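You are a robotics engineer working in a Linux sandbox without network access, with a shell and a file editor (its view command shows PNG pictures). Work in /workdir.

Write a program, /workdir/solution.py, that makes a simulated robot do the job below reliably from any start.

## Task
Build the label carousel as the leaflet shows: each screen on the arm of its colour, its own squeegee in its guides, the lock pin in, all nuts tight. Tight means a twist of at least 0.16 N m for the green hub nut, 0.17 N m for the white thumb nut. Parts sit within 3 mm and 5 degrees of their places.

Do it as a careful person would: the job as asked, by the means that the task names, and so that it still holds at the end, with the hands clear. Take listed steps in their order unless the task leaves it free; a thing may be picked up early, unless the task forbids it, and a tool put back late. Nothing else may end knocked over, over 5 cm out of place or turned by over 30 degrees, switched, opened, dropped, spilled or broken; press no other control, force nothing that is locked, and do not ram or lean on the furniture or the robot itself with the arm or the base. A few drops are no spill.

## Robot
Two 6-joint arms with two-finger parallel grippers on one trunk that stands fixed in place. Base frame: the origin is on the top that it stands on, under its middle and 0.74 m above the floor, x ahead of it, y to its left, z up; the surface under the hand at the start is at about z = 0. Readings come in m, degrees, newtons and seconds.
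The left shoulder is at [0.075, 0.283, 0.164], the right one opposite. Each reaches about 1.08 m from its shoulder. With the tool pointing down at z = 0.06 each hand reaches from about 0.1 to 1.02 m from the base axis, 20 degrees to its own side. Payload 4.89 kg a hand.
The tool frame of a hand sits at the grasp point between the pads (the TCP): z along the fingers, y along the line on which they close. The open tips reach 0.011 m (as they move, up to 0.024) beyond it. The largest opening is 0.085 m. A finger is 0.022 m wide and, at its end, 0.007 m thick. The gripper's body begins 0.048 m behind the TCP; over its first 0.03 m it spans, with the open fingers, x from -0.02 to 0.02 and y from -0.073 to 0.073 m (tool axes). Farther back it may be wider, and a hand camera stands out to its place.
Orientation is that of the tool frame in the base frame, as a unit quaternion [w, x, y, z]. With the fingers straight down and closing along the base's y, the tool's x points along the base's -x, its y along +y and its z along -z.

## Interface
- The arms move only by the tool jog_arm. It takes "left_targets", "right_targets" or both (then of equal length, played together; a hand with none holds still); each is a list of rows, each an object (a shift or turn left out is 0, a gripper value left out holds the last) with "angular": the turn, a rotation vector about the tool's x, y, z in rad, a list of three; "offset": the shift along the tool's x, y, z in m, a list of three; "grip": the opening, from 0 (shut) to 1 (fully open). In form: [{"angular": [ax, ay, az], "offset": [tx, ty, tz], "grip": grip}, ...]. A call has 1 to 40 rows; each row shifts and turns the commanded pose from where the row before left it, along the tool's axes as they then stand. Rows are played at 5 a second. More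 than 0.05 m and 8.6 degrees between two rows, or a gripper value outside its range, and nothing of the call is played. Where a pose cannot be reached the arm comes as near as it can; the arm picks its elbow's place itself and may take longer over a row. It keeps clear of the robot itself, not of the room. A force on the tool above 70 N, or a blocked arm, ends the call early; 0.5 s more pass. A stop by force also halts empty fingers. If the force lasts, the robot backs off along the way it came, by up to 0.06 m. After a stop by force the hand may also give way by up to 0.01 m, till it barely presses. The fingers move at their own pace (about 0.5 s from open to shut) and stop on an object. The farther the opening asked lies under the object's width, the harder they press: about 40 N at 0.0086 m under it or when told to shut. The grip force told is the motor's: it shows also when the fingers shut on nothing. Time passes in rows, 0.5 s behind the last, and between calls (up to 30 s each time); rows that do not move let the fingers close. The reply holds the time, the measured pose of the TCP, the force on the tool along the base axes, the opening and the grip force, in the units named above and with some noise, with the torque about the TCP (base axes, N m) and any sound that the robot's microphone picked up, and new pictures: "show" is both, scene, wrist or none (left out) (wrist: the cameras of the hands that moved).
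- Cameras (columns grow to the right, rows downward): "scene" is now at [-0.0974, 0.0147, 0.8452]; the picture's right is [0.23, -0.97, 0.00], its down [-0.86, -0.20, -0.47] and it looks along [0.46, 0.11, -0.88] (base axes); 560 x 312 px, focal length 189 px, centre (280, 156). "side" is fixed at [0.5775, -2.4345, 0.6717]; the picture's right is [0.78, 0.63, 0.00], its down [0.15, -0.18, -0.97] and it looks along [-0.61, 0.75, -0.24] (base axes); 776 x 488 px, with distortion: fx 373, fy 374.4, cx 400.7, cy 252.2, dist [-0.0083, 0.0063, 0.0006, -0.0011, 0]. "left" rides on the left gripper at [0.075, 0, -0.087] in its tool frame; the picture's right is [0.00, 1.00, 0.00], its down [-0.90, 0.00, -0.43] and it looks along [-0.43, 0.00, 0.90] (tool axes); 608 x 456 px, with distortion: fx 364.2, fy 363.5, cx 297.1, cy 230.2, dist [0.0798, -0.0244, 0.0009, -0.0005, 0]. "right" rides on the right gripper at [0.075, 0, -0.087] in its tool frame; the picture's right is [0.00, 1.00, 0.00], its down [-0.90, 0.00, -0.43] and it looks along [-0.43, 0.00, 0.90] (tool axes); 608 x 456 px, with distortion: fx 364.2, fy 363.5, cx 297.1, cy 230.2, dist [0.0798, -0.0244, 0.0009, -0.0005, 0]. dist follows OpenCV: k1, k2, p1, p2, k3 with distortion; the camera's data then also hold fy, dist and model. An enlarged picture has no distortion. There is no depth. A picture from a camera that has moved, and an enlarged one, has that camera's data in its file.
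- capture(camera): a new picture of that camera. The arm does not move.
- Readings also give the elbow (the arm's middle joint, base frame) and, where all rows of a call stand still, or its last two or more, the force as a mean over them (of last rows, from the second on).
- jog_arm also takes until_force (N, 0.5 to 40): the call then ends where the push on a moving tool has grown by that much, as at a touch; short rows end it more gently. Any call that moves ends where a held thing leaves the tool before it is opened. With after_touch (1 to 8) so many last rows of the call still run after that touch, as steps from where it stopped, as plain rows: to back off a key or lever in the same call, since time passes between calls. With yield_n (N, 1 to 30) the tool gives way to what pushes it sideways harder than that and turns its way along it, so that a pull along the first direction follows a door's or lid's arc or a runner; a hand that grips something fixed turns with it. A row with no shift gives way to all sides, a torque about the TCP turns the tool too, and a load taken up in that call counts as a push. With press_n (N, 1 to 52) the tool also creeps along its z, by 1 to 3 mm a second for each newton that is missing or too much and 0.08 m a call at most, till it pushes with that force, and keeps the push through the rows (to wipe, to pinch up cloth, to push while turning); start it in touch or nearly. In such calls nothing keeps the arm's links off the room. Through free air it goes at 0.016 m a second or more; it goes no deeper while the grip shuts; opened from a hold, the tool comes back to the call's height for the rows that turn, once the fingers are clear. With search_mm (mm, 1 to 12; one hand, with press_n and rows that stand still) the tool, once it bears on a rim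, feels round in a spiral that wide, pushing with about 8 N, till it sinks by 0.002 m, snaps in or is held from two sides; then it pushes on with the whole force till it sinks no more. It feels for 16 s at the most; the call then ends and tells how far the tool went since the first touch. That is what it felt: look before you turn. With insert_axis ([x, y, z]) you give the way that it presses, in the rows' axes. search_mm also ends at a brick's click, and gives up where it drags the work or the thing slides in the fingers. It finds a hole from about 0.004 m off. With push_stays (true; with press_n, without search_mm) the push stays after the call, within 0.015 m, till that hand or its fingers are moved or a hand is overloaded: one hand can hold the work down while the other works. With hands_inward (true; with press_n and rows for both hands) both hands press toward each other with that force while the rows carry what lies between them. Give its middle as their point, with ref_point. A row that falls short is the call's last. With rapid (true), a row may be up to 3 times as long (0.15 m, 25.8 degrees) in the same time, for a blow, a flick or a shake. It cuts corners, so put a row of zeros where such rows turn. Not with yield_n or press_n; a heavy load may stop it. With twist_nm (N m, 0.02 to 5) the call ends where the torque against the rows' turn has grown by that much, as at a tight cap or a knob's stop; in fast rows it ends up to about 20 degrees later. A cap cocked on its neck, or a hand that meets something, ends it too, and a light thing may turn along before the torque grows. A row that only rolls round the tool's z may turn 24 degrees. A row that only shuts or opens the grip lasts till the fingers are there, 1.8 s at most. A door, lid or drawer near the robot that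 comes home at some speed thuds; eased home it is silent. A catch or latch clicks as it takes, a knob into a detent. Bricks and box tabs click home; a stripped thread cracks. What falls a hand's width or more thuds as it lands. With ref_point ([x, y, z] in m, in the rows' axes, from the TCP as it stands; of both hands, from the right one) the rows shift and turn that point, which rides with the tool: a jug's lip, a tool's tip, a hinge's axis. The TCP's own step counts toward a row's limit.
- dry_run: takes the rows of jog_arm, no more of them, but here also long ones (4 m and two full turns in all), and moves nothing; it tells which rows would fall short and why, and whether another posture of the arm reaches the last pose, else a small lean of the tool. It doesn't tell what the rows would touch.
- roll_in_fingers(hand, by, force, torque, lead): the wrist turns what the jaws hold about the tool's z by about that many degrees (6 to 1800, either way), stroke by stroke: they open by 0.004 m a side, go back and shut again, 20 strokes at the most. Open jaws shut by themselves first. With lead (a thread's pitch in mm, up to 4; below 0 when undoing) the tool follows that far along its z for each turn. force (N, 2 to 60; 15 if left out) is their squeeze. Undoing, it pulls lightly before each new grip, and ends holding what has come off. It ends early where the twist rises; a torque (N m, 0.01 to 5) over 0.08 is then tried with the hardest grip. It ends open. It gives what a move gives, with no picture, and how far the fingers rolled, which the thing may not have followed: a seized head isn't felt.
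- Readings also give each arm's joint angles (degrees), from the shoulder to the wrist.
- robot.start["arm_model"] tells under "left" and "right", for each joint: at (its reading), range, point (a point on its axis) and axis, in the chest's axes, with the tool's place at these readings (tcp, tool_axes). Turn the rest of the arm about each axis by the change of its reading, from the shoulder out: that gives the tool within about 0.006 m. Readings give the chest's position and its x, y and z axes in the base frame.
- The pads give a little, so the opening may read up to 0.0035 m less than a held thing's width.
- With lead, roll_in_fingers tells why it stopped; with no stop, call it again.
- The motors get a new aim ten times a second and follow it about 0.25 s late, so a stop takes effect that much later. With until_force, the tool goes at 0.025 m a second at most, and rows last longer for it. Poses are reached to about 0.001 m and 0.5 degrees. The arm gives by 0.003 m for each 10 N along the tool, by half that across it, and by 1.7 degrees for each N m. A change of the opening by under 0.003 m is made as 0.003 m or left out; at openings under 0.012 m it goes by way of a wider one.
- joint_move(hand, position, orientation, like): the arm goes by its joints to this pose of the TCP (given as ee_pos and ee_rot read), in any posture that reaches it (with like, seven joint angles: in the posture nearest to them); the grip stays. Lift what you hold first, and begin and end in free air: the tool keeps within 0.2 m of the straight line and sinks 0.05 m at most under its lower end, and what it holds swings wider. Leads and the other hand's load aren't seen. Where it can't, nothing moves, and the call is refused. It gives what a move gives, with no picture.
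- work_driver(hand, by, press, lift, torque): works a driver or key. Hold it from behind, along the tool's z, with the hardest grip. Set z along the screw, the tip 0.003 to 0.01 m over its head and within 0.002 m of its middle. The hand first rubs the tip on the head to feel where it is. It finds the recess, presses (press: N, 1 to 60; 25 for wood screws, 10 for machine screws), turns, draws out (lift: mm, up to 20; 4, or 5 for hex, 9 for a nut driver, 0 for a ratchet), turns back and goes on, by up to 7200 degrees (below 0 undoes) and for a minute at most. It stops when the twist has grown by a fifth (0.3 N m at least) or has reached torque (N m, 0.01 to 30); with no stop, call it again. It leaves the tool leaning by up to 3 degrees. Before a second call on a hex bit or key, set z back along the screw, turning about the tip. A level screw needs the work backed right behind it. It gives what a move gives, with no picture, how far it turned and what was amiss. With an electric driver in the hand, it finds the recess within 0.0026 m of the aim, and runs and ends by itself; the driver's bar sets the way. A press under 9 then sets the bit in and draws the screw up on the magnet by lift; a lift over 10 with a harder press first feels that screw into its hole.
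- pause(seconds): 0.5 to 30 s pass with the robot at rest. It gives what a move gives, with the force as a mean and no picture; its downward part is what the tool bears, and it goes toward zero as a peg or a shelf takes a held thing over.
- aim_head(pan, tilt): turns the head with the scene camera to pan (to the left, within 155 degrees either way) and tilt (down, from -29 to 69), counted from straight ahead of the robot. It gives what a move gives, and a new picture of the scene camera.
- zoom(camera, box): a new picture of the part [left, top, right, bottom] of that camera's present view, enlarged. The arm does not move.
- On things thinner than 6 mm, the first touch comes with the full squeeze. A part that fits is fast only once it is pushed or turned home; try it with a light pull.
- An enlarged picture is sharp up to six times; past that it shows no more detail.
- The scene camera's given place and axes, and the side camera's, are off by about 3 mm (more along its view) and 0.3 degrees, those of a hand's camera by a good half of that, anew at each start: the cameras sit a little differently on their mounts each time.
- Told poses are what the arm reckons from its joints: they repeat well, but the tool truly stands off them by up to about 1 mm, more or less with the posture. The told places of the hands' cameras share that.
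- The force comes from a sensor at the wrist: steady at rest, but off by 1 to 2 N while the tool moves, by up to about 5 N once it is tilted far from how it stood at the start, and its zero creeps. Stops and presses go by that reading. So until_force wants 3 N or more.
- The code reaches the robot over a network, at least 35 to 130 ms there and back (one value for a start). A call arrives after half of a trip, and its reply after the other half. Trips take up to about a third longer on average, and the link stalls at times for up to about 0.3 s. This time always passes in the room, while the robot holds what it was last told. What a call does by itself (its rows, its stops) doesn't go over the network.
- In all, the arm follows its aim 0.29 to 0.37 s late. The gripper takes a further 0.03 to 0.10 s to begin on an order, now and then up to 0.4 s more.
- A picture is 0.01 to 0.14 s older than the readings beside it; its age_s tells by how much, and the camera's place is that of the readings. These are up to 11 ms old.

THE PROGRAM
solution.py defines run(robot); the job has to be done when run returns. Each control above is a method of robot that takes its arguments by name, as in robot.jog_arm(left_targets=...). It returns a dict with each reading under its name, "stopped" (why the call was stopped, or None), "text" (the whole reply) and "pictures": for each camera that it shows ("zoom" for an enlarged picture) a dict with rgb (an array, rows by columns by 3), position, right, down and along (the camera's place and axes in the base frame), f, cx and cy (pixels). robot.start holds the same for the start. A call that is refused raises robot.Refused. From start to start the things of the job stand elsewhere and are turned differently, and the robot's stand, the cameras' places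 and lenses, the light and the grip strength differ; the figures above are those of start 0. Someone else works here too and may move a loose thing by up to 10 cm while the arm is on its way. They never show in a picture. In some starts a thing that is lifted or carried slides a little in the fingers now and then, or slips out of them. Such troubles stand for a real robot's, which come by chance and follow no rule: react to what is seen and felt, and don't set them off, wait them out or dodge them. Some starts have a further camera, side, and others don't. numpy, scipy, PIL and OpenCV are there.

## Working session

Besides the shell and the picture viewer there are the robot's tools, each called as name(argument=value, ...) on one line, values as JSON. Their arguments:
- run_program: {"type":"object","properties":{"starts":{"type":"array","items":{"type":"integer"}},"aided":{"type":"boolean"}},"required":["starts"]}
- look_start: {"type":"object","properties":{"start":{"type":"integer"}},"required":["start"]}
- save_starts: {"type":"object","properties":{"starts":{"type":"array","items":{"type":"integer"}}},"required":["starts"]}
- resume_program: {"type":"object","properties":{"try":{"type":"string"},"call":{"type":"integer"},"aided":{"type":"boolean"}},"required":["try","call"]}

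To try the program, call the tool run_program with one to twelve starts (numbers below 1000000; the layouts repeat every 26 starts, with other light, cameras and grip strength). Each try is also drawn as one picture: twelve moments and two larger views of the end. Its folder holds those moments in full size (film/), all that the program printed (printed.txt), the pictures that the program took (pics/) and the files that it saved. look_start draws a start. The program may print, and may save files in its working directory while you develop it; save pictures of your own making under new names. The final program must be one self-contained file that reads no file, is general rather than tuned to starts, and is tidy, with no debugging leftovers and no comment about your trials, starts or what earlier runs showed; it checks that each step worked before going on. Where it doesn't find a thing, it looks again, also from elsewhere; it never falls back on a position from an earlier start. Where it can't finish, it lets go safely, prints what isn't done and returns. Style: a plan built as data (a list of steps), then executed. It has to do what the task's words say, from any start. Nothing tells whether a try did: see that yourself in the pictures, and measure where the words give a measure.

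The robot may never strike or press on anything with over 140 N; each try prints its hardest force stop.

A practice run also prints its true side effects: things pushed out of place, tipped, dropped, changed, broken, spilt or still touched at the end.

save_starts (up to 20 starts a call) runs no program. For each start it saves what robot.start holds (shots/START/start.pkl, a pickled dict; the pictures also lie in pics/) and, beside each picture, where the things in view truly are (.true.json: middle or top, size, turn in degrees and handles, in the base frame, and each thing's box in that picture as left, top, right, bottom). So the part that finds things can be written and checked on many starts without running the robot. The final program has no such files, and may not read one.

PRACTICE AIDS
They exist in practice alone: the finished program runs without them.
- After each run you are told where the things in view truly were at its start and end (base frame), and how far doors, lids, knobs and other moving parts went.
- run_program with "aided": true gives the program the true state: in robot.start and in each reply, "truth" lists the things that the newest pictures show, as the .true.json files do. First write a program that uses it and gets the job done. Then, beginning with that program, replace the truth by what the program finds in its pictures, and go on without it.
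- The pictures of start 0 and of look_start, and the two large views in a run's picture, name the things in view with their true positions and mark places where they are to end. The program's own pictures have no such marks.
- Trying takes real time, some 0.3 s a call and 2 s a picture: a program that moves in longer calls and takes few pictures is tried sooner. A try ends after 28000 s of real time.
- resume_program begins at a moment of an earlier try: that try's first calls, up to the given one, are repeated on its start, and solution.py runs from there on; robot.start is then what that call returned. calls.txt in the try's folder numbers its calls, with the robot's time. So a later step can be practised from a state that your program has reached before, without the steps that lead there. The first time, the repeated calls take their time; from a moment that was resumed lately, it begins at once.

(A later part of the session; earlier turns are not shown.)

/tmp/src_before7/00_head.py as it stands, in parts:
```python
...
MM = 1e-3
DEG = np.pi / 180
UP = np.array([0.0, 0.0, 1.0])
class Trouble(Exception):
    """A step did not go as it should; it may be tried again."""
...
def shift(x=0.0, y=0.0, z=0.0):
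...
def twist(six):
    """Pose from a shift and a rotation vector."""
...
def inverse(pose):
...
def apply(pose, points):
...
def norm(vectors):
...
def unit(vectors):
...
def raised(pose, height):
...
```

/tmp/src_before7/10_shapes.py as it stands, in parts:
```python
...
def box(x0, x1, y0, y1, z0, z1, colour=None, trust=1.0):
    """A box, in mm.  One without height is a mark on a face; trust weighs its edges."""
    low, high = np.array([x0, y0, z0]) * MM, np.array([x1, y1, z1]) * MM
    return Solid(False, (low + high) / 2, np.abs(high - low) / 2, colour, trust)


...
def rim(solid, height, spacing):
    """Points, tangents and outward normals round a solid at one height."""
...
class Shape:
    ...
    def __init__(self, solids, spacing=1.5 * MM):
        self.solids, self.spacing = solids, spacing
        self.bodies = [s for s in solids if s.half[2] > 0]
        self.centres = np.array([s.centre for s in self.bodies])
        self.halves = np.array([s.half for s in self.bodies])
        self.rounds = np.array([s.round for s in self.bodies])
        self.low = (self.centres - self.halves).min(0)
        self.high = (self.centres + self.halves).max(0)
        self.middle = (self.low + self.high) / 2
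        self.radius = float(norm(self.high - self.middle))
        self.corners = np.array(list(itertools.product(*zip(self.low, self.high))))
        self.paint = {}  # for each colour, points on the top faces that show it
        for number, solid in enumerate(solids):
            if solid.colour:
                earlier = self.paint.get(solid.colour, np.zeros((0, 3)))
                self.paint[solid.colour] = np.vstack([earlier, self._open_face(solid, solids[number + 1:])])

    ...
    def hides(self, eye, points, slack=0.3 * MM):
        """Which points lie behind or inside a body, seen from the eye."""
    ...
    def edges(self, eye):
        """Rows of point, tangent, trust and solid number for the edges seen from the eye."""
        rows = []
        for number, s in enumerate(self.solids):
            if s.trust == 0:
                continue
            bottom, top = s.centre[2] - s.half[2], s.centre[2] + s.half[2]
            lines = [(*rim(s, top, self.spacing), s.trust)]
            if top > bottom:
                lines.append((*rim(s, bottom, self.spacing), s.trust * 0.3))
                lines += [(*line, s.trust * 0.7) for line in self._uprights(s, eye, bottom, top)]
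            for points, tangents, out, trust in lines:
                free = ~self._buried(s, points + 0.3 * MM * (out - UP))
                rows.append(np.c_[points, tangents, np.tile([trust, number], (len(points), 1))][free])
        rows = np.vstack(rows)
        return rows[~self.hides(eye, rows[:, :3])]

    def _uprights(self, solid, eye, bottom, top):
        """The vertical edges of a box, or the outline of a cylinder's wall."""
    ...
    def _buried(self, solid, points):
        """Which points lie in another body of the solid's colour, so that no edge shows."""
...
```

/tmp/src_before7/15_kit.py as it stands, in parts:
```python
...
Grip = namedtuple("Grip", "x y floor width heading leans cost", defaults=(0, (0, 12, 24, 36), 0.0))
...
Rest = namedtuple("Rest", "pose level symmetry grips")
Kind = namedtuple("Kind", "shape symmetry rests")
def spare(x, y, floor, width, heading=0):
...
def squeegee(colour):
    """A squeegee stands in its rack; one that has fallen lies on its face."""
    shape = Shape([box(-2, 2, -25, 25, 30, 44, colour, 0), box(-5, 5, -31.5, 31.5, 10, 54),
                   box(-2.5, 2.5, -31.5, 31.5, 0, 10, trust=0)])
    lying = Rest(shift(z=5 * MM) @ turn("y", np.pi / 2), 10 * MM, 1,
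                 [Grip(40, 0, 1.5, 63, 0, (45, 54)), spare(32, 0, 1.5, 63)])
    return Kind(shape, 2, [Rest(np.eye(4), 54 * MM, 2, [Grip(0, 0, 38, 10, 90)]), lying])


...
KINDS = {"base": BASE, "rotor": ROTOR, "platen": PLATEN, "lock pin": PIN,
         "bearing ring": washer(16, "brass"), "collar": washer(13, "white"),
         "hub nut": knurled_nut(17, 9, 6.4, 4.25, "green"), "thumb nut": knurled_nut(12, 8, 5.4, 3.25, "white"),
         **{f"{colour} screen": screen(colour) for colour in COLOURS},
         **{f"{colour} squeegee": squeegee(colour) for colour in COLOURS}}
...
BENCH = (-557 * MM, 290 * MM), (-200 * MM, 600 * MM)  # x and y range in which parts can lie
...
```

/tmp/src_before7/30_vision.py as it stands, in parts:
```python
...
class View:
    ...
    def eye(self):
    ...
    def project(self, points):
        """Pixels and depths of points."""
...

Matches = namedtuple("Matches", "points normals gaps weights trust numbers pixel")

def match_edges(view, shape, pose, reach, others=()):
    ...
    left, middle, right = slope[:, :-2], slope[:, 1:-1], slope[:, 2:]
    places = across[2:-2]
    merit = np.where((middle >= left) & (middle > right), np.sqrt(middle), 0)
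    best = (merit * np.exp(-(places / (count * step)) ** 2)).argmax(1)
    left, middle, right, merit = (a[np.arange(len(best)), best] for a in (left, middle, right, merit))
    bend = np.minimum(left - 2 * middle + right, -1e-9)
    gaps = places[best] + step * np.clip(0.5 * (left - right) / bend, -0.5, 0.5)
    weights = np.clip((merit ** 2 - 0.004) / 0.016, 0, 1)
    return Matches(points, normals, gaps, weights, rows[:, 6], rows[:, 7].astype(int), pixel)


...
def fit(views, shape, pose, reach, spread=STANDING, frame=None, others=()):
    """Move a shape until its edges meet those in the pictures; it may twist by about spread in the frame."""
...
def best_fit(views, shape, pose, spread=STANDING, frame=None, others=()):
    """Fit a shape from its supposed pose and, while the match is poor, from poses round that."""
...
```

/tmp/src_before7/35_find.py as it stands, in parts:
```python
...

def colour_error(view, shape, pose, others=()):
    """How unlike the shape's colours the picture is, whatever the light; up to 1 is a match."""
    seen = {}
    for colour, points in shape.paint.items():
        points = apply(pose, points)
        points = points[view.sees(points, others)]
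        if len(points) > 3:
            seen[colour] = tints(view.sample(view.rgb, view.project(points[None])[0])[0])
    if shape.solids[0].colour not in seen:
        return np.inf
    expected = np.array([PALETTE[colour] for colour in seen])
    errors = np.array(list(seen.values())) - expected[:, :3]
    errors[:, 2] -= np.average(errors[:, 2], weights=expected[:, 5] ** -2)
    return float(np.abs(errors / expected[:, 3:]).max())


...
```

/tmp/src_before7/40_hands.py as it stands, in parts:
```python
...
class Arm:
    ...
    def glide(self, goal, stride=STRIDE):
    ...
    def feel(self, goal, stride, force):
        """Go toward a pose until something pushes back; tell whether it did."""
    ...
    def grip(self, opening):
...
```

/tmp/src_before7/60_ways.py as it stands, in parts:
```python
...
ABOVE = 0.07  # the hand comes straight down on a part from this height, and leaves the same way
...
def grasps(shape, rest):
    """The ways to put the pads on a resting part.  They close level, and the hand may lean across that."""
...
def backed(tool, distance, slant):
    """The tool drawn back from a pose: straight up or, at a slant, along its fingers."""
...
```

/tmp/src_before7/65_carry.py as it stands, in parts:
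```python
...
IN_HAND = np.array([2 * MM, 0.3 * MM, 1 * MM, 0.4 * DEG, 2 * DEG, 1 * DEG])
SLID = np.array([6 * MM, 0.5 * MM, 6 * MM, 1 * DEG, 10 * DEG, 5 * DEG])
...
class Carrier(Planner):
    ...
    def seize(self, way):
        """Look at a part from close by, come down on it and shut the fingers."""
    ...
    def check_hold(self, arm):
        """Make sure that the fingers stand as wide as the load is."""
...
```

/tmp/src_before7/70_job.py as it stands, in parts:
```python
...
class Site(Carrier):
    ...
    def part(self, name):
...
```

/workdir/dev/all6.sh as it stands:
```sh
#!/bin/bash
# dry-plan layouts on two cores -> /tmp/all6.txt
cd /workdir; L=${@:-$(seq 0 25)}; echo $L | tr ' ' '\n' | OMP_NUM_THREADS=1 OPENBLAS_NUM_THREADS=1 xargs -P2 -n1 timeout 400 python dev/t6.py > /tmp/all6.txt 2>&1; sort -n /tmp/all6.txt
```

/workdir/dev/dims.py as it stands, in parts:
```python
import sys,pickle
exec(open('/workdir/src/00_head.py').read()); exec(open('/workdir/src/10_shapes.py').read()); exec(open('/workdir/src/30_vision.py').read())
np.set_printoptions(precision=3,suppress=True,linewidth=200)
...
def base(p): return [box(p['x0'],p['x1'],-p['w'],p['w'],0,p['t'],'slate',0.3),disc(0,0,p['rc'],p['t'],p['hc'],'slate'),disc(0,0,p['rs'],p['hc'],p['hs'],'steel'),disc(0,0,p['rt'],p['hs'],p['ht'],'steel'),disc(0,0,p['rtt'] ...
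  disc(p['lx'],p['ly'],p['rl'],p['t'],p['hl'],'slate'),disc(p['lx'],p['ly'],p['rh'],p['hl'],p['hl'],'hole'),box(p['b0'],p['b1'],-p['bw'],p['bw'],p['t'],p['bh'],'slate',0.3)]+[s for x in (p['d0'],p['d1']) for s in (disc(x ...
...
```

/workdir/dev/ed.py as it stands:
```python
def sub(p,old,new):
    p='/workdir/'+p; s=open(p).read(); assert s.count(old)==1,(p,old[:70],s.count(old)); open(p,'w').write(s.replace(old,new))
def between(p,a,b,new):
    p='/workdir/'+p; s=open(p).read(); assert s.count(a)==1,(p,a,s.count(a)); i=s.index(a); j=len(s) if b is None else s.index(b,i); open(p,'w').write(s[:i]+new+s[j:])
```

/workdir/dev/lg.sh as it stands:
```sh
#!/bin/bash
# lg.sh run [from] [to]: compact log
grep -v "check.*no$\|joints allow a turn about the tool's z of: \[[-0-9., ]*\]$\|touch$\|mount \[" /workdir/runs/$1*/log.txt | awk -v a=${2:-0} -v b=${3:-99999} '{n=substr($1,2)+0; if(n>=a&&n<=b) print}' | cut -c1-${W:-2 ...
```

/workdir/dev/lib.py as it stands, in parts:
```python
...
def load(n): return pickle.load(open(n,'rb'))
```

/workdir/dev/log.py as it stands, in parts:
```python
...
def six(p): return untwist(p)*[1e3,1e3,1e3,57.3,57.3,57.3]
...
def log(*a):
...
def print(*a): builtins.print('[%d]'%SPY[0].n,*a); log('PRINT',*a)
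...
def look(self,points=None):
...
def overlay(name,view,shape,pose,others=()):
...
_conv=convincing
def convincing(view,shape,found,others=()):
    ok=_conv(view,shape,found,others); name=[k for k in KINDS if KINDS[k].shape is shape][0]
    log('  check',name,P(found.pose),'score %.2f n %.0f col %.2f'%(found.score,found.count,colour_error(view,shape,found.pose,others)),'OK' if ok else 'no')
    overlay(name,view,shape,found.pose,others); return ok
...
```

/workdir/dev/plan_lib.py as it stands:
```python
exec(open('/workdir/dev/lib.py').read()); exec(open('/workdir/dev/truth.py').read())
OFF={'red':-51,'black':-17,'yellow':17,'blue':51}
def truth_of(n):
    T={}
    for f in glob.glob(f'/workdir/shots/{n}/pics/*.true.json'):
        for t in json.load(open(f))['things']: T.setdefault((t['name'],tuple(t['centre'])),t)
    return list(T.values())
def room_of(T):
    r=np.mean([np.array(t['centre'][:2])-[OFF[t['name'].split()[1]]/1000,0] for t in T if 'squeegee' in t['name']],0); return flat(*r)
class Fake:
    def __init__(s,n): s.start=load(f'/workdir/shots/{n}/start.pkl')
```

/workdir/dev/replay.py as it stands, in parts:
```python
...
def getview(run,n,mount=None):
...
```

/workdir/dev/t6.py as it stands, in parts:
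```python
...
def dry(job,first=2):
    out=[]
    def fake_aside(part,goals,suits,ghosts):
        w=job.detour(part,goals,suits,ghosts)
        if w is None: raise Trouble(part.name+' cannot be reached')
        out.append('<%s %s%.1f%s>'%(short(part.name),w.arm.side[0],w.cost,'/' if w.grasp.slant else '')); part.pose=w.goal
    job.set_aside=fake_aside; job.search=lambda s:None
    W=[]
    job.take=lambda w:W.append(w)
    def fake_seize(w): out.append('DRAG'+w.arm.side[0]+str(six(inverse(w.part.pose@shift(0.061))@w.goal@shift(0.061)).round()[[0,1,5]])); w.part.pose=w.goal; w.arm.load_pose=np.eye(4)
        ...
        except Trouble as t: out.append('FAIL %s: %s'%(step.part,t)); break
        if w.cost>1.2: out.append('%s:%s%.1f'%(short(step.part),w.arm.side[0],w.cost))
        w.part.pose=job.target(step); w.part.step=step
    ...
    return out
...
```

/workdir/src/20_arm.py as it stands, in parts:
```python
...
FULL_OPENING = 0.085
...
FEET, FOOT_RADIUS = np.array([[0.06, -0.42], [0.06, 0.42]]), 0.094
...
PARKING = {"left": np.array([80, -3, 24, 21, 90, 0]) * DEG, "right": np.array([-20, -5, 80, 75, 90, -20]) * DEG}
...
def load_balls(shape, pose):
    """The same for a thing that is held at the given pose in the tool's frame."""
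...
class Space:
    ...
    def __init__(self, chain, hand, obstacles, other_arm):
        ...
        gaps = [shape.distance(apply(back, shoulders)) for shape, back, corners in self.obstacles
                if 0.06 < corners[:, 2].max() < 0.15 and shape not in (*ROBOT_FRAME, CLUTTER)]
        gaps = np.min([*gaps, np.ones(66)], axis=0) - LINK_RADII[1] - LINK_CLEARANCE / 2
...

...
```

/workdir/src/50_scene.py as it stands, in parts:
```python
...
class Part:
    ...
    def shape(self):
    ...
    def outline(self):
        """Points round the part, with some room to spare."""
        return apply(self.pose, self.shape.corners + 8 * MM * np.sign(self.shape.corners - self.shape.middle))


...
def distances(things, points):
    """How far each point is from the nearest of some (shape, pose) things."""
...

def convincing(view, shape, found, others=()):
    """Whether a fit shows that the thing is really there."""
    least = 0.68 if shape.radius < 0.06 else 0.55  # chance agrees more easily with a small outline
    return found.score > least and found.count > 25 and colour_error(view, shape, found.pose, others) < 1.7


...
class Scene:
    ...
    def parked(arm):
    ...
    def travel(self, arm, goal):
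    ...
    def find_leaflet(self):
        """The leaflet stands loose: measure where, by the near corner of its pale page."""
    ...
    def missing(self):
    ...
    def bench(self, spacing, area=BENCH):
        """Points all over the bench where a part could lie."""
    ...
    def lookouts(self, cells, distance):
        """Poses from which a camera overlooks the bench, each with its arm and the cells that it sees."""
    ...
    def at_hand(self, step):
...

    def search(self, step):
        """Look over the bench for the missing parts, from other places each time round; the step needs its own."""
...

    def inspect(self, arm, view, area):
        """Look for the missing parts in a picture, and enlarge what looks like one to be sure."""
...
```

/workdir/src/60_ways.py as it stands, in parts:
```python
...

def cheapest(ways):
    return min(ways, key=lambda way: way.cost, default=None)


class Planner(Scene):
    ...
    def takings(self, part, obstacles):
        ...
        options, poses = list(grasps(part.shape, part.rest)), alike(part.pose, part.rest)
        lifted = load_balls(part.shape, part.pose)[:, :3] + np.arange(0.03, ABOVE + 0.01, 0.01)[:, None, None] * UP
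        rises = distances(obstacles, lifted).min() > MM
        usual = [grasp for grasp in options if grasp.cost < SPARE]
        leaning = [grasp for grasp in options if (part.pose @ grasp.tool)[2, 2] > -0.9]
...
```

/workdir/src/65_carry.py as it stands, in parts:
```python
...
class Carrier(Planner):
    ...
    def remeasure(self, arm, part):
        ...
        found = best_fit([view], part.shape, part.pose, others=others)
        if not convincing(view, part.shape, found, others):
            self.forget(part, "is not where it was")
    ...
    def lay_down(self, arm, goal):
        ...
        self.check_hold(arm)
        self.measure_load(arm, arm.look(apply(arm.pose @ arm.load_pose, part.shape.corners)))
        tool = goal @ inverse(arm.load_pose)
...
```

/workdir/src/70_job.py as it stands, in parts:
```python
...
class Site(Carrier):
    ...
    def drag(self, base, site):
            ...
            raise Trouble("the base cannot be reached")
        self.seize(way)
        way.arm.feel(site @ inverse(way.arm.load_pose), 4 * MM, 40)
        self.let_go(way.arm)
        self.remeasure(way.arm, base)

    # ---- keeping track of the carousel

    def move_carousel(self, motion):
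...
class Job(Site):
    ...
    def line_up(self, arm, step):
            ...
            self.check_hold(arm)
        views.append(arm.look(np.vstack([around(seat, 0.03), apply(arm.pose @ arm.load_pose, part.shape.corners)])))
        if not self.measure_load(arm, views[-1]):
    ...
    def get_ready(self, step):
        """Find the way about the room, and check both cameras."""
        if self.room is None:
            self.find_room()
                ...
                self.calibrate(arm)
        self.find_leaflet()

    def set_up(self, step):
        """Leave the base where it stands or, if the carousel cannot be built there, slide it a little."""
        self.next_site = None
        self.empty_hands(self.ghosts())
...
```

```bash
cd /workdir; W=200 dev/lg.sh 021_start53 660 830 | grep -v "^.*> \(jog\|dry\)" | head -70; ls runs/021_start53/o6[6-9]*held* runs/021_start53/o[78]*held*
```

```text
[667 t1477 c106]   held score 0.86 n 72 change in tool [ 0.86 -0.19  4.19  0.48  0.33  0.36] opening 10.0
[667 t1477 c107]   host yellow screen score 0.95 n 224 (327.4 206.6 61.9 yaw 177.9 lean 0.1) change [-0.74  1.35 -0.07  0.13  0.01 -0.75] 1 views
[671 t1483 c107]   lower off [-0.34  1.07 10.46] F [-0.2 -1.2  3. ] M [0.29 0.01 0.03] open 10.0
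[674 t1486 c107]   lower off [-0.34  0.87 10.06] F [-0.5 -1.2  2.9] M [ 0.23 -0.06  0.01] open 10.0
[677 t1504 c107]   lower off [ 0.36 -1.03  5.26] F [-0.1 -1.   0.9] M [ 0.13 -0.01  0.  ] open 10.0
[680 t1507 c107]   lower off [ 0.46 -0.53  4.56] F [-0.3 -1.4  2.7] M [ 0.16 -0.01  0.01] open 10.0
[681 t1510 c107] PRINT slide on yellow squeegee (yellow screen): the yellow squeegee does not go down
[684 t1512 c107]   held score 0.87 n 63 change in tool [-0.43 -0.12  2.69 -0.36 -4.56 -0.03] opening 10.0
[684 t1512 c107]   host yellow screen score 0.93 n 261 (327.4 206.4 62.4 yaw 176.6 lean 0.3) change [-0.04  0.24  0.51  0.09  0.2  -1.26] 1 views
[687 t1517 c107]   lower off [-0.1   0.21  5.58] F [-0.7 -1.3  2.4] M [ 0.24 -0.08  0.03] open 10.0
[690 t1520 c107]   lower off [-0.    0.41  5.28] F [-0.2 -1.7  2.8] M [ 0.21 -0.02  0.01] open 10.0
[693 t1539 c108]   lower off [-2.4  -0.79  1.98] F [ 3.5 -3.2 11.3] M [ 0.32 -0.14 -0.1 ] open 10.0
[697 t1544 c108]   placed yellow squeegee score 0.85 n 114 (167.2 215.3 68.2 yaw -3.4 lean 3.2) target (167.2 215.8 64.0 yaw 176.6 lean 0.0)
[700 t1551 c109]   placed yellow squeegee score 0.80 n 100 (169.1 217.9 68.7 yaw -3.4 lean 1.8) target (167.2 215.8 64.0 yaw 176.6 lean 0.0)
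[703 t1562 c110]   placed yellow squeegee score 0.84 n 96 (167.6 218.4 67.8 yaw -2.1 lean 8.2) target (167.2 215.8 64.0 yaw 176.6 lean 0.0)
[703 t1562 c110] PRINT slide on yellow squeegee (yellow screen): the yellow squeegee does not sit in its place
[703 t1562 c110] WAY yellow squeegee right cost 0.03 pick (166.2 209.6 129.4 yaw -92.0 lean 8.2) place (167.2 215.8 127.2 yaw -93.4 lean 0.0)
[707 t1568 c110]   check yellow squeegee (168.2 216.7 67.9 yaw -3.7 lean 8.1) score 0.84 n 93 col 0.12 OK
[717 t1581 c111]   held score 0.67 n 61 change in tool [0.12 0.46 0.26 0.26 0.89 0.46] opening 10.0
[717 t1581 c111]   host yellow screen score 0.94 n 233 (327.3 206.6 62.3 yaw 176.9 lean 0.2) change [ 0.06 -0.24 -0.1  -0.13 -0.02  0.27] 1 views
[721 t1588 c111]   lower off [-0.34 -0.5   3.21] F [ 0.  -1.   2.8] M [ 0.21 -0.02  0.02] open 10.0
[724 t1590 c111]   lower off [ 0.06 -0.    2.31] F [-0.9 -3.3  9.9] M [ 0.31 -0.01  0.04] open 10.0
[728 t1596 c112]   placed yellow squeegee score 0.88 n 114 (165.8 213.7 70.2 yaw -2.4 lean 1.9) target (167.1 215.3 64.0 yaw 176.9 lean 0.0)
[731 t1603 c112]   placed yellow squeegee score 0.83 n 93 (167.7 218.3 69.8 yaw -2.5 lean 1.9) target (167.1 215.3 64.0 yaw 176.9 lean 0.0)
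[734 t1612 c112]   placed yellow squeegee score 0.88 n 102 (167.7 218.1 70.1 yaw -1.5 lean 8.7) target (167.1 215.3 64.0 yaw 176.9 lean 0.0)
[734 t1612 c112] PRINT slide on yellow squeegee (yellow screen): the yellow squeegee does not sit in its place
[734 t1612 c112] WAY yellow squeegee right cost 0.04 pick (166.7 208.8 131.6 yaw -91.3 lean 8.7) place (167.1 215.3 127.2 yaw -93.1 lean 0.0)
[738 t1618 c113]   check yellow squeegee (168.0 216.7 70.2 yaw -2.8 lean 8.7) score 0.86 n 98 col 0.15 OK
[749 t1632 c113]   held score 0.89 n 73 change in tool [-0.73 -0.37 -0.66 -0.25 -4.54 -0.31] opening 10.0
[749 t1632 c114]   host yellow screen score 0.91 n 530 (327.3 206.7 62.7 yaw 177.0 lean 0.5) change [ 0.01 -0.04  0.38  0.12  0.2   0.11] 2 views
[753 t1638 c114]   lower off [-0.16 -0.16  1.06] F [ 0.  -1.   1.1] M [ 0.18 -0.01  0.01] open 10.0
[756 t1642 c114]   placed yellow squeegee score 0.97 n 130 (166.1 214.0 65.8 yaw -3.3 lean 1.4) target (167.1 215.0 64.0 yaw 177.0 lean 0.0)
[756 t1642 c114] STATE 17
[756 t1642 c114] WAY red squeegee right cost 0.05 pick (399.5 -68.8 68.2 yaw -90.2 lean 0.0) place (319.8 47.1 127.2 yaw 177.7 lean 0.0)
[760 t1647 c114]   check red squeegee (399.2 -69.1 6.0 yaw -0.1 lean 0.0) score 0.97 n 103 col 0.44 OK
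[769 t1662 c115]   held score 0.90 n 82 change in tool [ 0.49  0.34  1.36 -0.08  0.46  0.28] opening 10.0
[769 t1662 c115]   host red screen score 0.95 n 230 (326.4 207.6 62.3 yaw -92.6 lean 0.1) change [-0.08  0.03  0.25  0.04  0.05 -0.3 ] 1 views
[773 t1667 c115]   lower off [ 1.4   0.2  10.57] F [-0.4 -0.8  2. ] M [ 0.15 -0.06  0.04] open 10.0
[776 t1670 c115]   lower off [-0.2   0.5   1.27] F [-0.3 -0.7  1.3] M [ 0.12 -0.01  0.01] open 10.0
[779 t1674 c115]   placed red squeegee score 0.95 n 118 (319.6 48.6 65.1 yaw -92.4 lean 0.8) target (319.0 47.3 64.0 yaw -92.6 lean 0.0)
[779 t1674 c115] STATE 18
[779 t1674 c115] WAY blue squeegee right cost 0.05 pick (501.5 -69.1 68.2 yaw -90.2 lean 0.0) place (487.0 198.0 127.2 yaw -93.3 lean 0.0)
[783 t1680 c115]   check blue squeegee (501.2 -68.9 6.1 yaw -0.2 lean 0.0) score 0.96 n 105 col 0.28 OK
[793 t1694 c116]   held score 0.92 n 79 change in tool [ 0.12  0.05 -0.22  0.08  0.42  0.26] opening 10.0
[793 t1694 c116]   host blue screen score 0.95 n 208 (326.4 208.9 61.3 yaw -4.0 lean 0.2) change [-0.49  1.58 -0.67 -0.01 -0.23 -0.68] 1 views
[797 t1700 c116]   lower off [0.06 0.4  1.09] F [-0.4 -0.6  0.7] M [ 0.12 -0.04  0.03] open 10.0
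[800 t1703 c116]   placed blue squeegee score 0.96 n 128 (485.5 196.3 66.4 yaw -4.1 lean 1.6) target (486.5 197.7 64.0 yaw -4.0 lean 0.0)
[800 t1703 c116] STATE 19
[800 t1703 c116] WAY black squeegee right cost 0.07 pick (433.5 -68.9 68.2 yaw -90.2 lean 0.0) place (328.5 367.5 127.2 yaw 179.7 lean 0.0)
[804 t1708 c116]   check black squeegee (433.3 -69.1 6.0 yaw -0.1 lean 0.0) score 0.93 n 102 col 0.16 OK
[816 t1726 c117]   held score 0.81 n 71 change in tool [-0.15  0.38 -0.53 -0.02  0.22  0.19] opening 10.0
[816 t1726 c118]   host black screen score 0.94 n 556 (325.8 207.3 61.7 yaw 86.9 lean 0.1) change [ 0.29  1.87 -0.28  0.06 -0.07 -2.8 ] 2 views
[820 t1733 c118]   lower off [0.13 0.12 1.05] F [-0.1 -0.5  0.6] M [ 0.09 -0.01  0.04] open 10.0
[823 t1736 c118]   placed black squeegee score 0.92 n 132 (333.0 369.1 65.9 yaw -93.1 lean 1.9) target (334.5 367.6 64.0 yaw 86.9 lean 0.0)
[823 t1736 c118] STATE end
[825 t1743 c118] END
runs/021_start53/o667_held.jpg
runs/021_start53/o684_held.jpg
runs/021_start53/o717_held.jpg
runs/021_start53/o749_held.jpg
runs/021_start53/o769_held.jpg
runs/021_start53/o793_held.jpg
runs/021_start53/o816_held.jpg
```

```bash
cd /workdir; cat > /tmp/a.py <<'E'
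exec(open('/workdir/dev/replay.py').read())
ims=[]
for n in (667,684,717,749,769,793):
    v=getview('021_start53',n); name,lp=v.d['load']; sh=KINDS[name].shape
    pts=v.project(apply(v.d['tool']@lp,sh.corners))[0]; c=(pts.min(0)+pts.max(0))/2; print(n,v.size,'%.0f'%v.f,pts.min(0).round(),pts.max(0).round())
    x0=int(max(0,c[0]-60)); y0=int(max(0,c[1]-170)); im=np.zeros((340,120,3),np.uint8); cr=v.rgb[y0:y0+340,x0:x0+120,::-1]; im[:cr.shape[0],:cr.shape[1]]=cr
    ims.append(cv2.resize(im,None,fx=2,fy=2,interpolation=cv2.INTER_CUBIC))
cv2.imwrite('/tmp/m.png',np.hstack(ims))
E
python /tmp/a.py
```

```text
667 [608 454] 648 [270.  57.] [332. 432.]
684 [608 454] 660 [272.  60.] [333. 430.]
717 [608 454] 640 [271.  61.] [332. 430.]
749 [608 454] 636 [275.  61.] [336. 431.]
769 [608 454] 643 [271.  60.] [332. 431.]
793 [608 454] 643 [275.  58.] [337. 432.]
```

View /tmp/m.png

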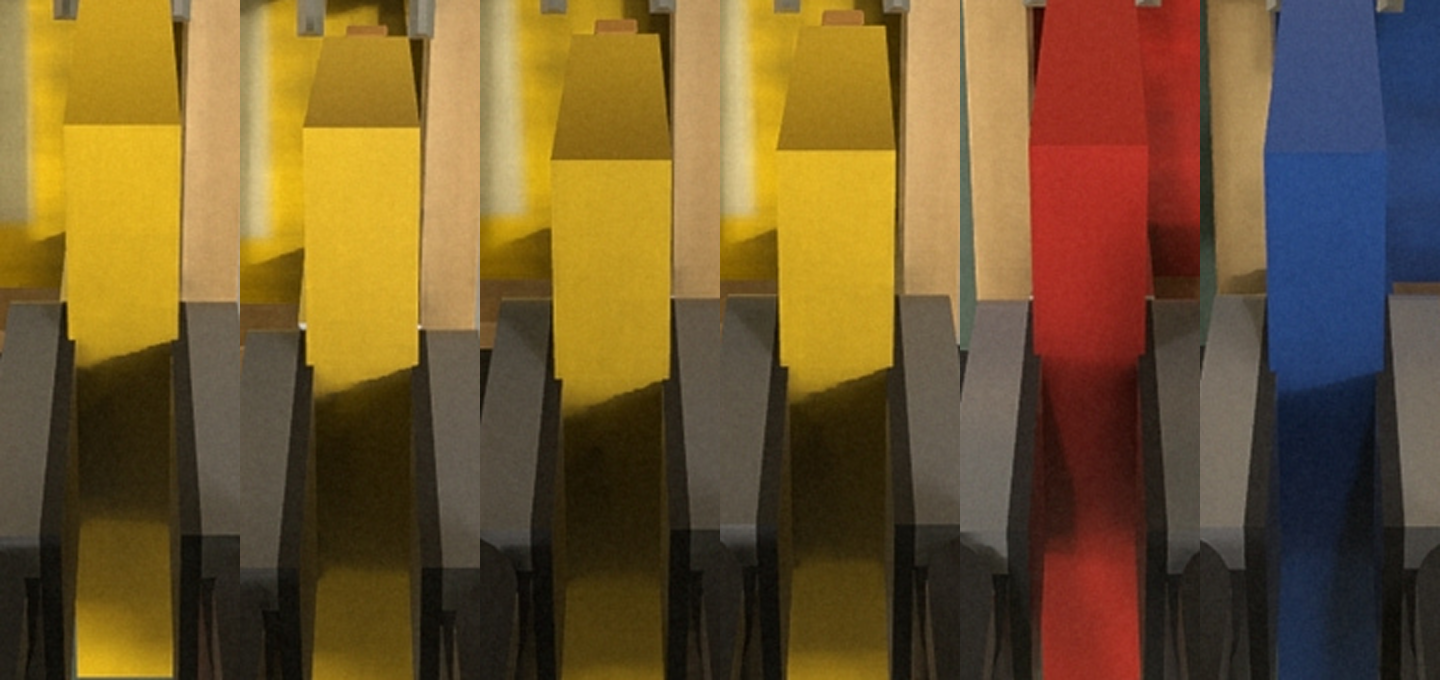

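```bash
cd /workdir; cp -r src /tmp/src_before8; cat > /tmp/e.py <<'E'
exec(open('/workdir/dev/ed.py').read())
sub('src/10_shapes.py','''    """A box, in mm.  One without height is a mark on a face; trust weighs its edges."""''',
'''    """A box, in mm.  One without height is a mark on a face.

    Trust weighs its edges: all alike, or those that face along x and those that face along y.
    """''')
sub('src/10_shapes.py','''            if s.trust == 0:
                continue
            bottom, top = s.centre[2] - s.half[2], s.centre[2] + s.half[2]
            lines = [(*rim(s, top, self.spacing), s.trust)]
            if top > bottom:
                lines.append((*rim(s, bottom, self.spacing), s.trust * 0.3))
                lines += [(*line, s.trust * 0.7) for line in self._uprights(s, eye, bottom, top)]
            for points, tangents, out, trust in lines:
                free = ~self._buried(s, points + 0.3 * MM * (out - UP))
                rows.append(np.c_[points, tangents, np.tile([trust, number], (len(points), 1))][free])
        rows = np.vstack(rows)
        return rows[~self.hides(eye, rows[:, :3])]
''','''            bottom, top = s.centre[2] - s.half[2], s.centre[2] + s.half[2]
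            lines = [(*rim(s, top, self.spacing), 1.0)]
            if top > bottom:
                lines.append((*rim(s, bottom, self.spacing), 0.3))
                lines += [(*line, 0.7) for line in self._uprights(s, eye, bottom, top)]
            for points, tangents, out, share in lines:
                trust = share * np.broadcast_to(s.trust, 2)[(np.abs(tangents[:, 0]) > 0.7).astype(int)]
                free = (trust > 0) & ~self._buried(s, points + 0.3 * MM * (out - UP))
                rows.append(np.c_[points, tangents, trust][free])
        rows = np.vstack(rows)
        return rows[~self.hides(eye, rows[:, :3])]
''')
sub('src/10_shapes.py','''        """Rows of point, tangent, trust and solid number for the edges seen from the eye."""
        rows = []
        for number, s in enumerate(self.solids):
''','''        """Rows of point, tangent and trust for the edges seen from the eye."""
        rows = []
        for s in (s for s in self.solids if s.trust):
''')
sub('src/30_vision.py','''"points normals gaps weights trust numbers pixel"''','''"points normals gaps weights trust pixel"''')
sub('src/30_vision.py','''rows[:, 6], rows[:, 7].astype(int), pixel)''','''rows[:, 6], pixel)''')
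sub('src/15_kit.py','''box(-5, 5, -31.5, 31.5, 10, 54),
                   box(-2.5, 2.5, -31.5, 31.5, 0, 10, trust=0)])''','''box(-5, 5, -31.5, 31.5, 10, 54, trust=(1, 5)),
                   box(-2, 2, -31.5, 31.5, 0, 10, trust=0)])''')
E
python /tmp/e.py; grep -n "numbers" src/*.py dev/log.py; cat dev/plan_lib.py | head -20
cat > /tmp/a.py <<'E'
exec(open('/workdir/dev/replay.py').read())
import time
for n in (667,684,717,749,769,793,816):
    v=getview('021_start53',n); name,lp=v.d['load']; sh=KINDS[name].shape; tool=v.d['tool']; pads=tool@shift(z=15*MM); p0=tool@lp
    nominal=tool@inverse(next(grasps(sh,KINDS[name].rests[0])).tool)
    def ch(f): return '%.2f n%.0f %s'%(f.score,f.count,six(inverse(pads)@f.pose@inverse(p0)@pads)[[0,2,4]].round(1))
    a=fit([v],sh,p0,2.5*MM,IN_HAND,pads); t=time.time(); b=best_fit([v],sh,p0,SLID,pads); t=time.time()-t
    fs=[fit([v],sh,pads@twist(np.array([x*MM,0,z*MM,0,r*DEG,0]))@inverse(pads)@p0,3*MM,SLID,pads) for x in (-4,0,4) for z in (-4,0,4,8) for r in (-16,-8,0,8,16)]
    c=max(fs,key=lambda f:f.count)
    print(n,ch(a),'|',ch(b),'|',ch(c),sum(f.count>c.count-3 for f in fs),'%.2fs'%t)
    overlay('c',v,sh,c.pose)
E
python /tmp/a.py; python dev/mont.py /tmp/m.png 4 400 /tmp/o{667,684,717,749,769,793,816}_c.jpg
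```

```text
exec(open('/workdir/dev/lib.py').read()); exec(open('/workdir/dev/truth.py').read())
OFF={'red':-51,'black':-17,'yellow':17,'blue':51}
def truth_of(n):
    T={}
    for f in glob.glob(f'/workdir/shots/{n}/pics/*.true.json'):
        for t in json.load(open(f))['things']: T.setdefault((t['name'],tuple(t['centre'])),t)
    return list(T.values())
def room_of(T):
    r=np.mean([np.array(t['centre'][:2])-[OFF[t['name'].split()[1]]/1000,0] for t in T if 'squeegee' in t['name']],0); return flat(*r)
class Fake:
    def __init__(s,n): s.start=load(f'/workdir/shots/{n}/start.pkl')
667 0.79 n114 [ 2.6 -1.4 -1.3] | 0.89 n126 [2.3 2.2 2. ] | 0.92 n133 [ 0.4  5.  -0.2] 2 0.05s
684 0.77 n100 [ 0.4  1.3 -3.4] | 0.84 n104 [-0.4  2.7 -4.6] | 0.90 n116 [ 2.2 -3.8 -4.4] 3 0.02s
717 0.72 n106 [-0.1  0.9  1.1] | 0.77 n111 [-1.2  5.4  3.5] | 0.78 n114 [1.5 1.4 5.9] 1 0.58s
749 0.84 n121 [ 0.2 -1.9 -3.7] | 0.85 n126 [ 0.8 -2.7 -3.2] | 0.95 n130 [-0.7 -0.7 -4.9] 2 0.15s
769 0.95 n137 [0.3 1.7 0.4] | 0.95 n138 [0.2 1.9 0.3] | 0.96 n139 [0.2 1.9 0.3] 4 0.05s
793 0.95 n135 [ 0.2 -0.4  0.5] | 0.93 n132 [ 0.2 -0.4  0.5] | 0.93 n134 [ 0.2 -0.4  0.5] 7 0.03s
816 0.82 n117 [ 0.  -0.8  0.3] | 0.82 n119 [ 0.1 -0.9  0.4] | 0.82 n119 [ 0.1 -0.9  0.4] 2 0.03s
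```

View /tmp/m.png

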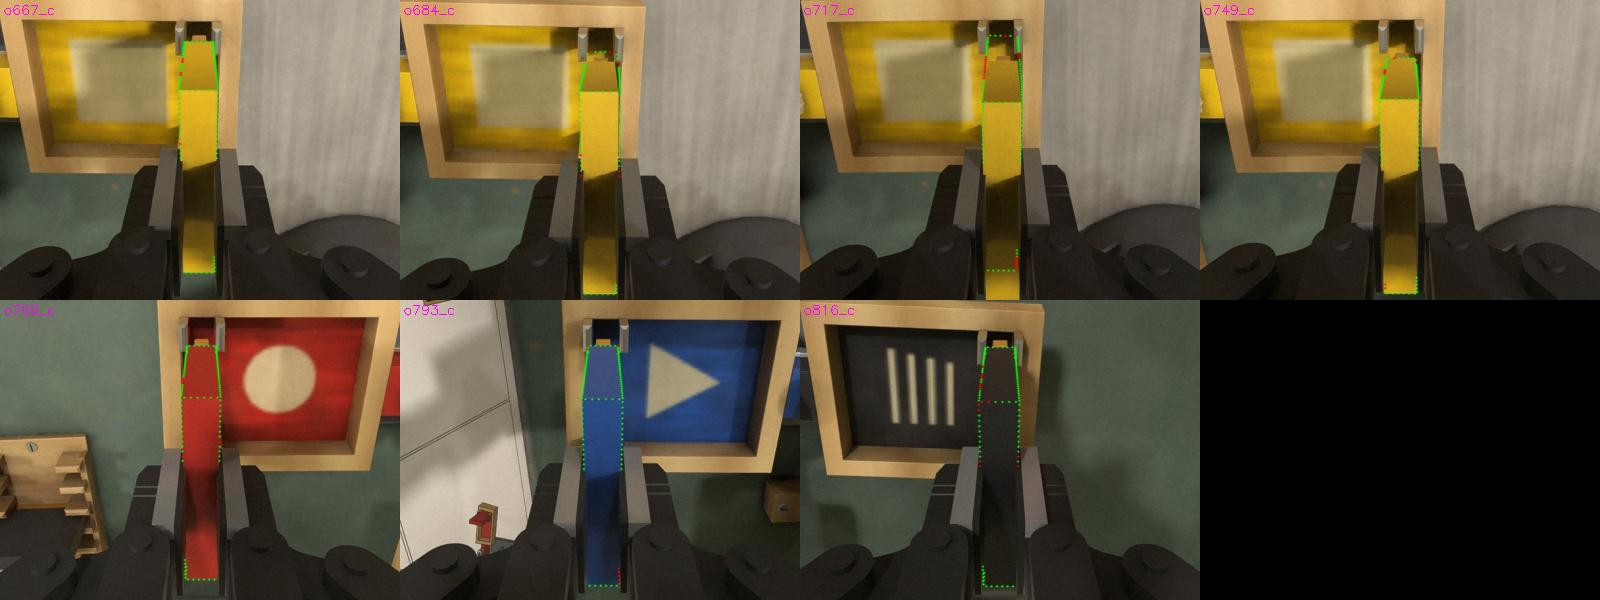

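```bash
cd /workdir; cat > /tmp/e.py <<'E'
exec(open('/workdir/dev/ed.py').read())
import shutil
shutil.copy('/tmp/src_before8/10_shapes.py','/workdir/src/10_shapes.py')
sub('src/10_shapes.py','''        """Rows of point, tangent, trust and solid number for the edges seen from the eye."""
        rows = []
        for number, s in enumerate(self.solids):
            if s.trust == 0:
                continue
''','''        """Rows of point, tangent and trust for the edges seen from the eye."""
        rows = []
        for s in (s for s in self.solids if s.trust):
''')
sub('src/10_shapes.py','''np.tile([trust, number], (len(points), 1))][free])''','''np.full(len(points), trust)][free])''')
sub('src/15_kit.py',''', 10, 54, trust=(1, 5)),''',''', 10, 54),''')
sub('src/15_kit.py','''    return Kind(shape, 2, [Rest(np.eye(4), 54 * MM, 2, [Grip(0, 0, 38, 10, 90)]), lying])''',
'''    standing = Rest(np.eye(4), 54 * MM, 2, [Grip(0, 0, 33, 63), Grip(0, 0, 38, 10, 90, cost=0.9)])
    return Kind(shape, 2, [standing, lying])''')
sub('src/20_arm.py','if 0.06 < corners[:, 2].max() < 0.15','if 0.065 < corners[:, 2].max() < 0.15')
# colour check where the part is already known
sub('src/35_find.py','''def colour_error(view, shape, pose, others=()):
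    """How unlike the shape's colours the picture is, whatever the light; up to 1 is a match."""''',
'''def colour_error(view, shape, pose, others=(), unseen=np.inf):
    """How unlike the shape's colours the picture is, whatever the light; up to 1 is a match."""''')
sub('src/35_find.py','''    if shape.solids[0].colour not in seen:
        return np.inf''','''    if shape.solids[0].colour not in seen:
        return unseen''')
sub('src/50_scene.py','''def convincing(view, shape, found, others=()):
    """Whether a fit shows that the thing is really there."""
    least = 0.68 if shape.radius < 0.06 else 0.55  # chance agrees more easily with a small outline
    return found.score > least and found.count > 25 and colour_error(view, shape, found.pose, others) < 1.7
''','''def convincing(view, shape, found, others=(), expected=False):
    """Whether a fit shows that the thing is really there; where it is expected, its colour may be hidden."""
    least = 0.68 if shape.radius < 0.06 else 0.55  # chance agrees more easily with a small outline
    error = colour_error(view, shape, found.pose, others, 0.0 if expected else np.inf)
    return found.score > least and found.count > 25 and error < 1.7
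''')
sub('src/65_carry.py','if not convincing(view, part.shape, found, others):','if not convincing(view, part.shape, found, others, expected=True):')
sub('dev/log.py','''def convincing(view,shape,found,others=()):
    ok=_conv(view,shape,found,others);''','''def convincing(view,shape,found,others=(),expected=False):
    ok=_conv(view,shape,found,others,expected);''')
# outline of the load
sub('src/50_scene.py','''        """Points round the part, with some room to spare."""
        return apply(self.pose, self.shape.corners + 8 * MM * np.sign(self.shape.corners - self.shape.middle))
''','''        return apply(self.pose, self.shape.surround)
''')
sub('src/10_shapes.py','''        self.paint = {}''','''        self.surround = self.corners + 8 * MM * np.sign(self.corners - self.middle)  # with some room to spare
        self.paint = {}''')
sub('src/65_carry.py','arm.look(apply(arm.pose @ arm.load_pose, part.shape.corners))','arm.look(apply(arm.pose @ arm.load_pose, part.shape.surround))')
sub('src/70_job.py','apply(arm.pose @ arm.load_pose, part.shape.corners)])))','apply(arm.pose @ arm.load_pose, part.shape.surround)])))')
# the sidestep
sub('src/60_ways.py','''def cheapest(ways):''','''def sidestep(part):
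    """The level shift that brings a part out from under the rim of the robot's foot, where it cannot be lifted."""
    points = apply(part.pose, part.shape.edges(apply(inverse(part.pose), part.middle + UP))[:, :3])
    nearest = min((points[:, None, :2] - FEET).reshape(-1, 2), key=norm)
    return shift(*unit(nearest) * max(0.0, FOOT_RADIUS + 6 * MM - norm(nearest)))


def cheapest(ways):''')
sub('src/60_ways.py','''        lifted = load_balls(part.shape, part.pose)[:, :3] + np.arange(0.03, ABOVE + 0.01, 0.01)[:, None, None] * UP
        rises = distances(obstacles, lifted).min() > MM
''','''        points, aside = load_balls(part.shape, part.pose)[:, :3], sidestep(part)
        if aside[:2, 3].any():
            obstacles = obstacles + [(shape, inverse(aside) @ pose) for shape, pose in obstacles]
            if distances(obstacles, points).min() < MM:
                return []
        rises = distances(obstacles, points + np.arange(0.03, ABOVE + 0.01, 0.01)[:, None, None] * UP).min() > MM
''')
sub('src/65_carry.py','''        self.seize(way)
        way.arm.glide(backed(way.arm.pose, ABOVE, way.grasp.slant), 15 * MM)
        self.check_hold(way.arm)
''','''        self.seize(way)
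        arm, aside = way.arm, sidestep(way.part)
        if aside[:2, 3].any():
            arm.feel(aside @ raised(arm.pose, 2 * MM), 4 * MM, 10)
        arm.glide(backed(arm.pose, ABOVE, way.grasp.slant), 15 * MM)
        self.check_hold(arm)
''')
# the shoulder's swing until the base is found
between('src/50_scene.py','''    def search(self, step):''','''    def inspect(self''','''    def survey(self, distance, names):
        """Look over the bench from a distance, until the named parts are found or all of it has been seen."""
        if not self.missing().keys() & names:
            return
        cells = self.bench(0.03)
        interest = np.ones(len(cells))
        if self.last_seen is not None:
            interest = 0.02 + np.exp(-(norm(cells - self.last_seen) / 0.12) ** 2)
        arms, poses, seen = zip(*self.lookouts(cells, distance))
        busy = np.array([not self.parked(arm) for arm in arms])
        while self.missing().keys() & names and (np.array(seen) @ interest).any():
            best = int(np.argmax(np.array(seen) @ interest * np.where(busy, 1, 0.5)))
            arm, busy = arms[best], np.array([arm is arms[best] for arm in arms])
            interest[seen[best]] = 0
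            try:
                self.travel(arm, poses[best])
            except Trouble:
                continue
            if arm.opening < FULL_OPENING - 5 * MM:
                arm.grip(FULL_OPENING)
            self.inspect(arm, arm.look(), apply(self.room, [[*corner, 0] for corner in zip(*BENCH)])[:, :2])

    def search(self, step):
        """Look for the missing parts, from other places each time round; the step needs its own."""
        if not self.at_hand(step) or self.missing() - self.unseen:
            for distance in (0.44, 0.3, 0.37):
                self.survey(distance, self.wanted)
            self.unseen = self.missing()
        if not self.at_hand(step):
            raise Trouble(f"the {step.part} is not to be seen")

''')
sub('src/70_job.py','''        """Find the way about the room, and check both cameras."""
        if self.room is None:''','''        """Find the way about the room, check both cameras and look for the base."""
        for arm in self.arms:  # the base's spindle may stand in the way of a shoulder that swings further out
            arm.chain.low[0] = min(arm.start[0], PARKING[arm.side][0], 0) - 3 * DEG
        if self.room is None:''')
sub('src/70_job.py','''        self.find_leaflet()
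''','''        self.find_leaflet()
        self.survey(0.44, ["base"])
        for arm in self.arms:
            arm.chain.low[0] = -np.pi
''')
E
python /tmp/e.py; python - <<'E'
import pickle
s=pickle.load(open('/workdir/shots/0/start.pkl','rb'))
print(s['arm_model']['left']['range'],s['arm_model']['right']['range'])
for n in range(26):
    s=pickle.load(open('/workdir/shots/%d/start.pkl'%n,'rb')); print(n,s['left_joint angles'][0],s['right_joint angles'][0],end=' | ')
E
```

```text
[[-170.0, 170.0], [-95.0, 112.0], [0.0, 0.0], [2.0, 164.0], [-66.0, 273.0], [-170.0, 170.0], [-175.0, 175.0]] [[-170.0, 170.0], [-95.0, 112.0], [0.0, 0.0], [2.0, 164.0], [-66.0, 273.0], [-170.0, 170.0], [-175.0, 175.0]]
0 -6.1 14.2 | 1 -1.6 15.0 | 2 -100.0 39.3 | 3 -6.1 0.4 | 4 -18.0 22.9 | 5 -26.5 32.3 | 6 -2.6 0.4 | 7 -40.8 34.2 | 8 -96.1 39.6 | 9 -6.9 15.0 | 10 -100.8 35.8 | 11 -22.9 23.3 | 12 -9.7 20.6 | 13 9.4 20.4 | 14 -9.4 21.1 | 15 -27.0 38.6 | 16 -22.6 28.0 | 17 -99.9 34.3 | 18 -88.5 42.8 | 19 -88.2 37.4 | 20 -48.2 39.6 | 21 -96.2 39.0 | 22 -7.9 25.4 | 23 4.8 15.6 | 24 -14.1 34.3 | 25 -95.8 41.7 | 
```

```bash
cd /workdir; cat > /tmp/e.py <<'E'
exec(open('/workdir/dev/ed.py').read())
sub('src/70_job.py','''        for arm in self.arms:  # the base's spindle may stand in the way of a shoulder that swings further out
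            arm.chain.low[0] = min(arm.start[0], PARKING[arm.side][0], 0) - 3 * DEG
''','''        left = self.arms[1]
        left.chain.low[0] = min(left.joints[0], 0) - 3 * DEG  # further out, its shoulder might meet the base's spindle
''')
sub('src/70_job.py','''        for arm in self.arms:
            arm.chain.low[0] = -np.pi
''','''        left.chain.low[0] = -left.chain.high[0]
''')
sub('dev/t6.py',"        if w.cost>1.2:","        if sidestep(w.part)[:2,3].any(): out.append('side%.0f'%(1e3*norm(sidestep(w.part)[:2,3])))\n        if w.cost>1.2 or ('squee' in step.part and w.grasp.width<0.02):")
sub('dev/t6.py',"'/' if w.grasp.slant else ''","('/' if w.grasp.slant else '')+(' side%.0f'%(1e3*norm(sidestep(part)[:2,3])) if sidestep(part)[:2,3].any() else '')")
E
python /tmp/e.py; timeout 570 dev/all6.sh
```

```text
0 h0.52 l31 <locpin l2.9> locpin:l1.8 <redS l1.6> 24s
1 h0.52 l44 <locpin r2.1> locpin:r1.6 <redS r2.4> <blaS l1.8/> <tn l1.0/> <tn r0.1> <tn r0.5> 37s
2 h0.55 l43 <locpin l2.7> locpin:r1.8 <redS l1.0> blaS:l1.7 22s
3 h0.52 l31 <locpin r1.6> locpin:l1.8 <tn r0.0> side17 23s
4 h0.52 l19 locpin:r2.2 redS:r1.2 <tn l1.1/> 21s
5 h0.52 l27 <pla r1.6 side16> <locpin r1.7> locpin:r1.8 <blaS r1.9/> <tn r0.6> 27s
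6 <locpin r1.6> <blaS r0.4> DRAGr[ 30. -30. -15.] h1.71 l12 locpin:r1.8 <redS r2.5 side25> <tn r0.0> redQ:r1.6 bluQ:r1.8 46s
7 h0.52 l27 <locpin l1.7> locpin:l1.8 <tn r2.3> redS:l2.8 <tn r0.0> <tn r0.0> 24s
8 h0.52 l19 locpin:r2.2 <hubnut r0.0> redS:l1.3 <tn l1.1> <tn r0.1> <tn r0.1> 22s
9 h0.52 l29 <locpin r1.7> locpin:r1.6 24s
10 h0.52 l24 <locpin l2.2> locpin:r1.8 <hubnut r0.1> <redS l0.8> <blaS r1.4> <tn r0.2> <tn r0.2> 31s
11 h0.52 l42 <locpin l1.7> locpin:r1.9 <redS l3.7> <blaS r1.2> <tn r0.2> 28s
12 h0.52 l36 <locpin l2.6> locpin:l1.8 redS:r2.2 <tn r2.7/> 24s
13 <blaS r0.5> <tn r0.1> DRAGr[ 57. -57.  30.] h0.52 l10 locpin:r1.6 side4 48s
14 h0.52 l26 <locpin r2.6> locpin:r1.6 <hubnut r0.2> <redS r1.2> <tn r0.2> 25s
15 h0.52 l32 <pla l3.4 side8> <locpin l2.2> locpin:r1.8 <hubnut l0.5> <redS r1.8> yelS:r1.6 <tn r1.2 side0> 24s
16 h0.52 l27 locpin:l2.3 <redS l1.8> 18s
17 h1.09 l24 <pla r2.8 side5> <locpin l3.7> locpin:r1.8 <redS l1.6 side15> blaS:r2.0 yelQ:l1.6 21s
18 h0.52 l26 <locpin l2.9> <col r1.2> locpin:r2.7 <blaS r3.0> blaS:l1.3 <tn r1.9/ side3> <tn r0.1> 27s
19 h0.52 l23 <pla l2.3> <locpin l3.2> locpin:l1.8 <hubnut r0.1> blaS:l1.7 <tn l1.7> <tn l3.7/> <tn l0.9> <tn r0.2> 32s
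20 h0.52 l26 <locpin l2.4> locpin:r1.8 <redS l0.8> <tn l4.6/> <tn r0.2> 27s
21 h0.55 l43 <locpin l1.8> locpin:r1.6 hubnut:l1.2 <redS l0.8> blaS:l2.0 17s
22 h0.52 l41 <locpin l2.6> locpin:r1.8 FAIL red screen: red screen cannot be reached 15s
23 h0.52 l31 side0 rot:l1.6 locpin:r2.6 side4 <tn r1.0> 17s
24 h0.52 l36 <pla r1.3> locpin:l2.0 <redS r3.8> <tn r0.6> 24s
25 h0.52 l33 <col r0.7> <locpin l4.5> locpin:l1.9 <bluS l1.2> <blaS r1.7> <tn l3.8 side1> 26s
```

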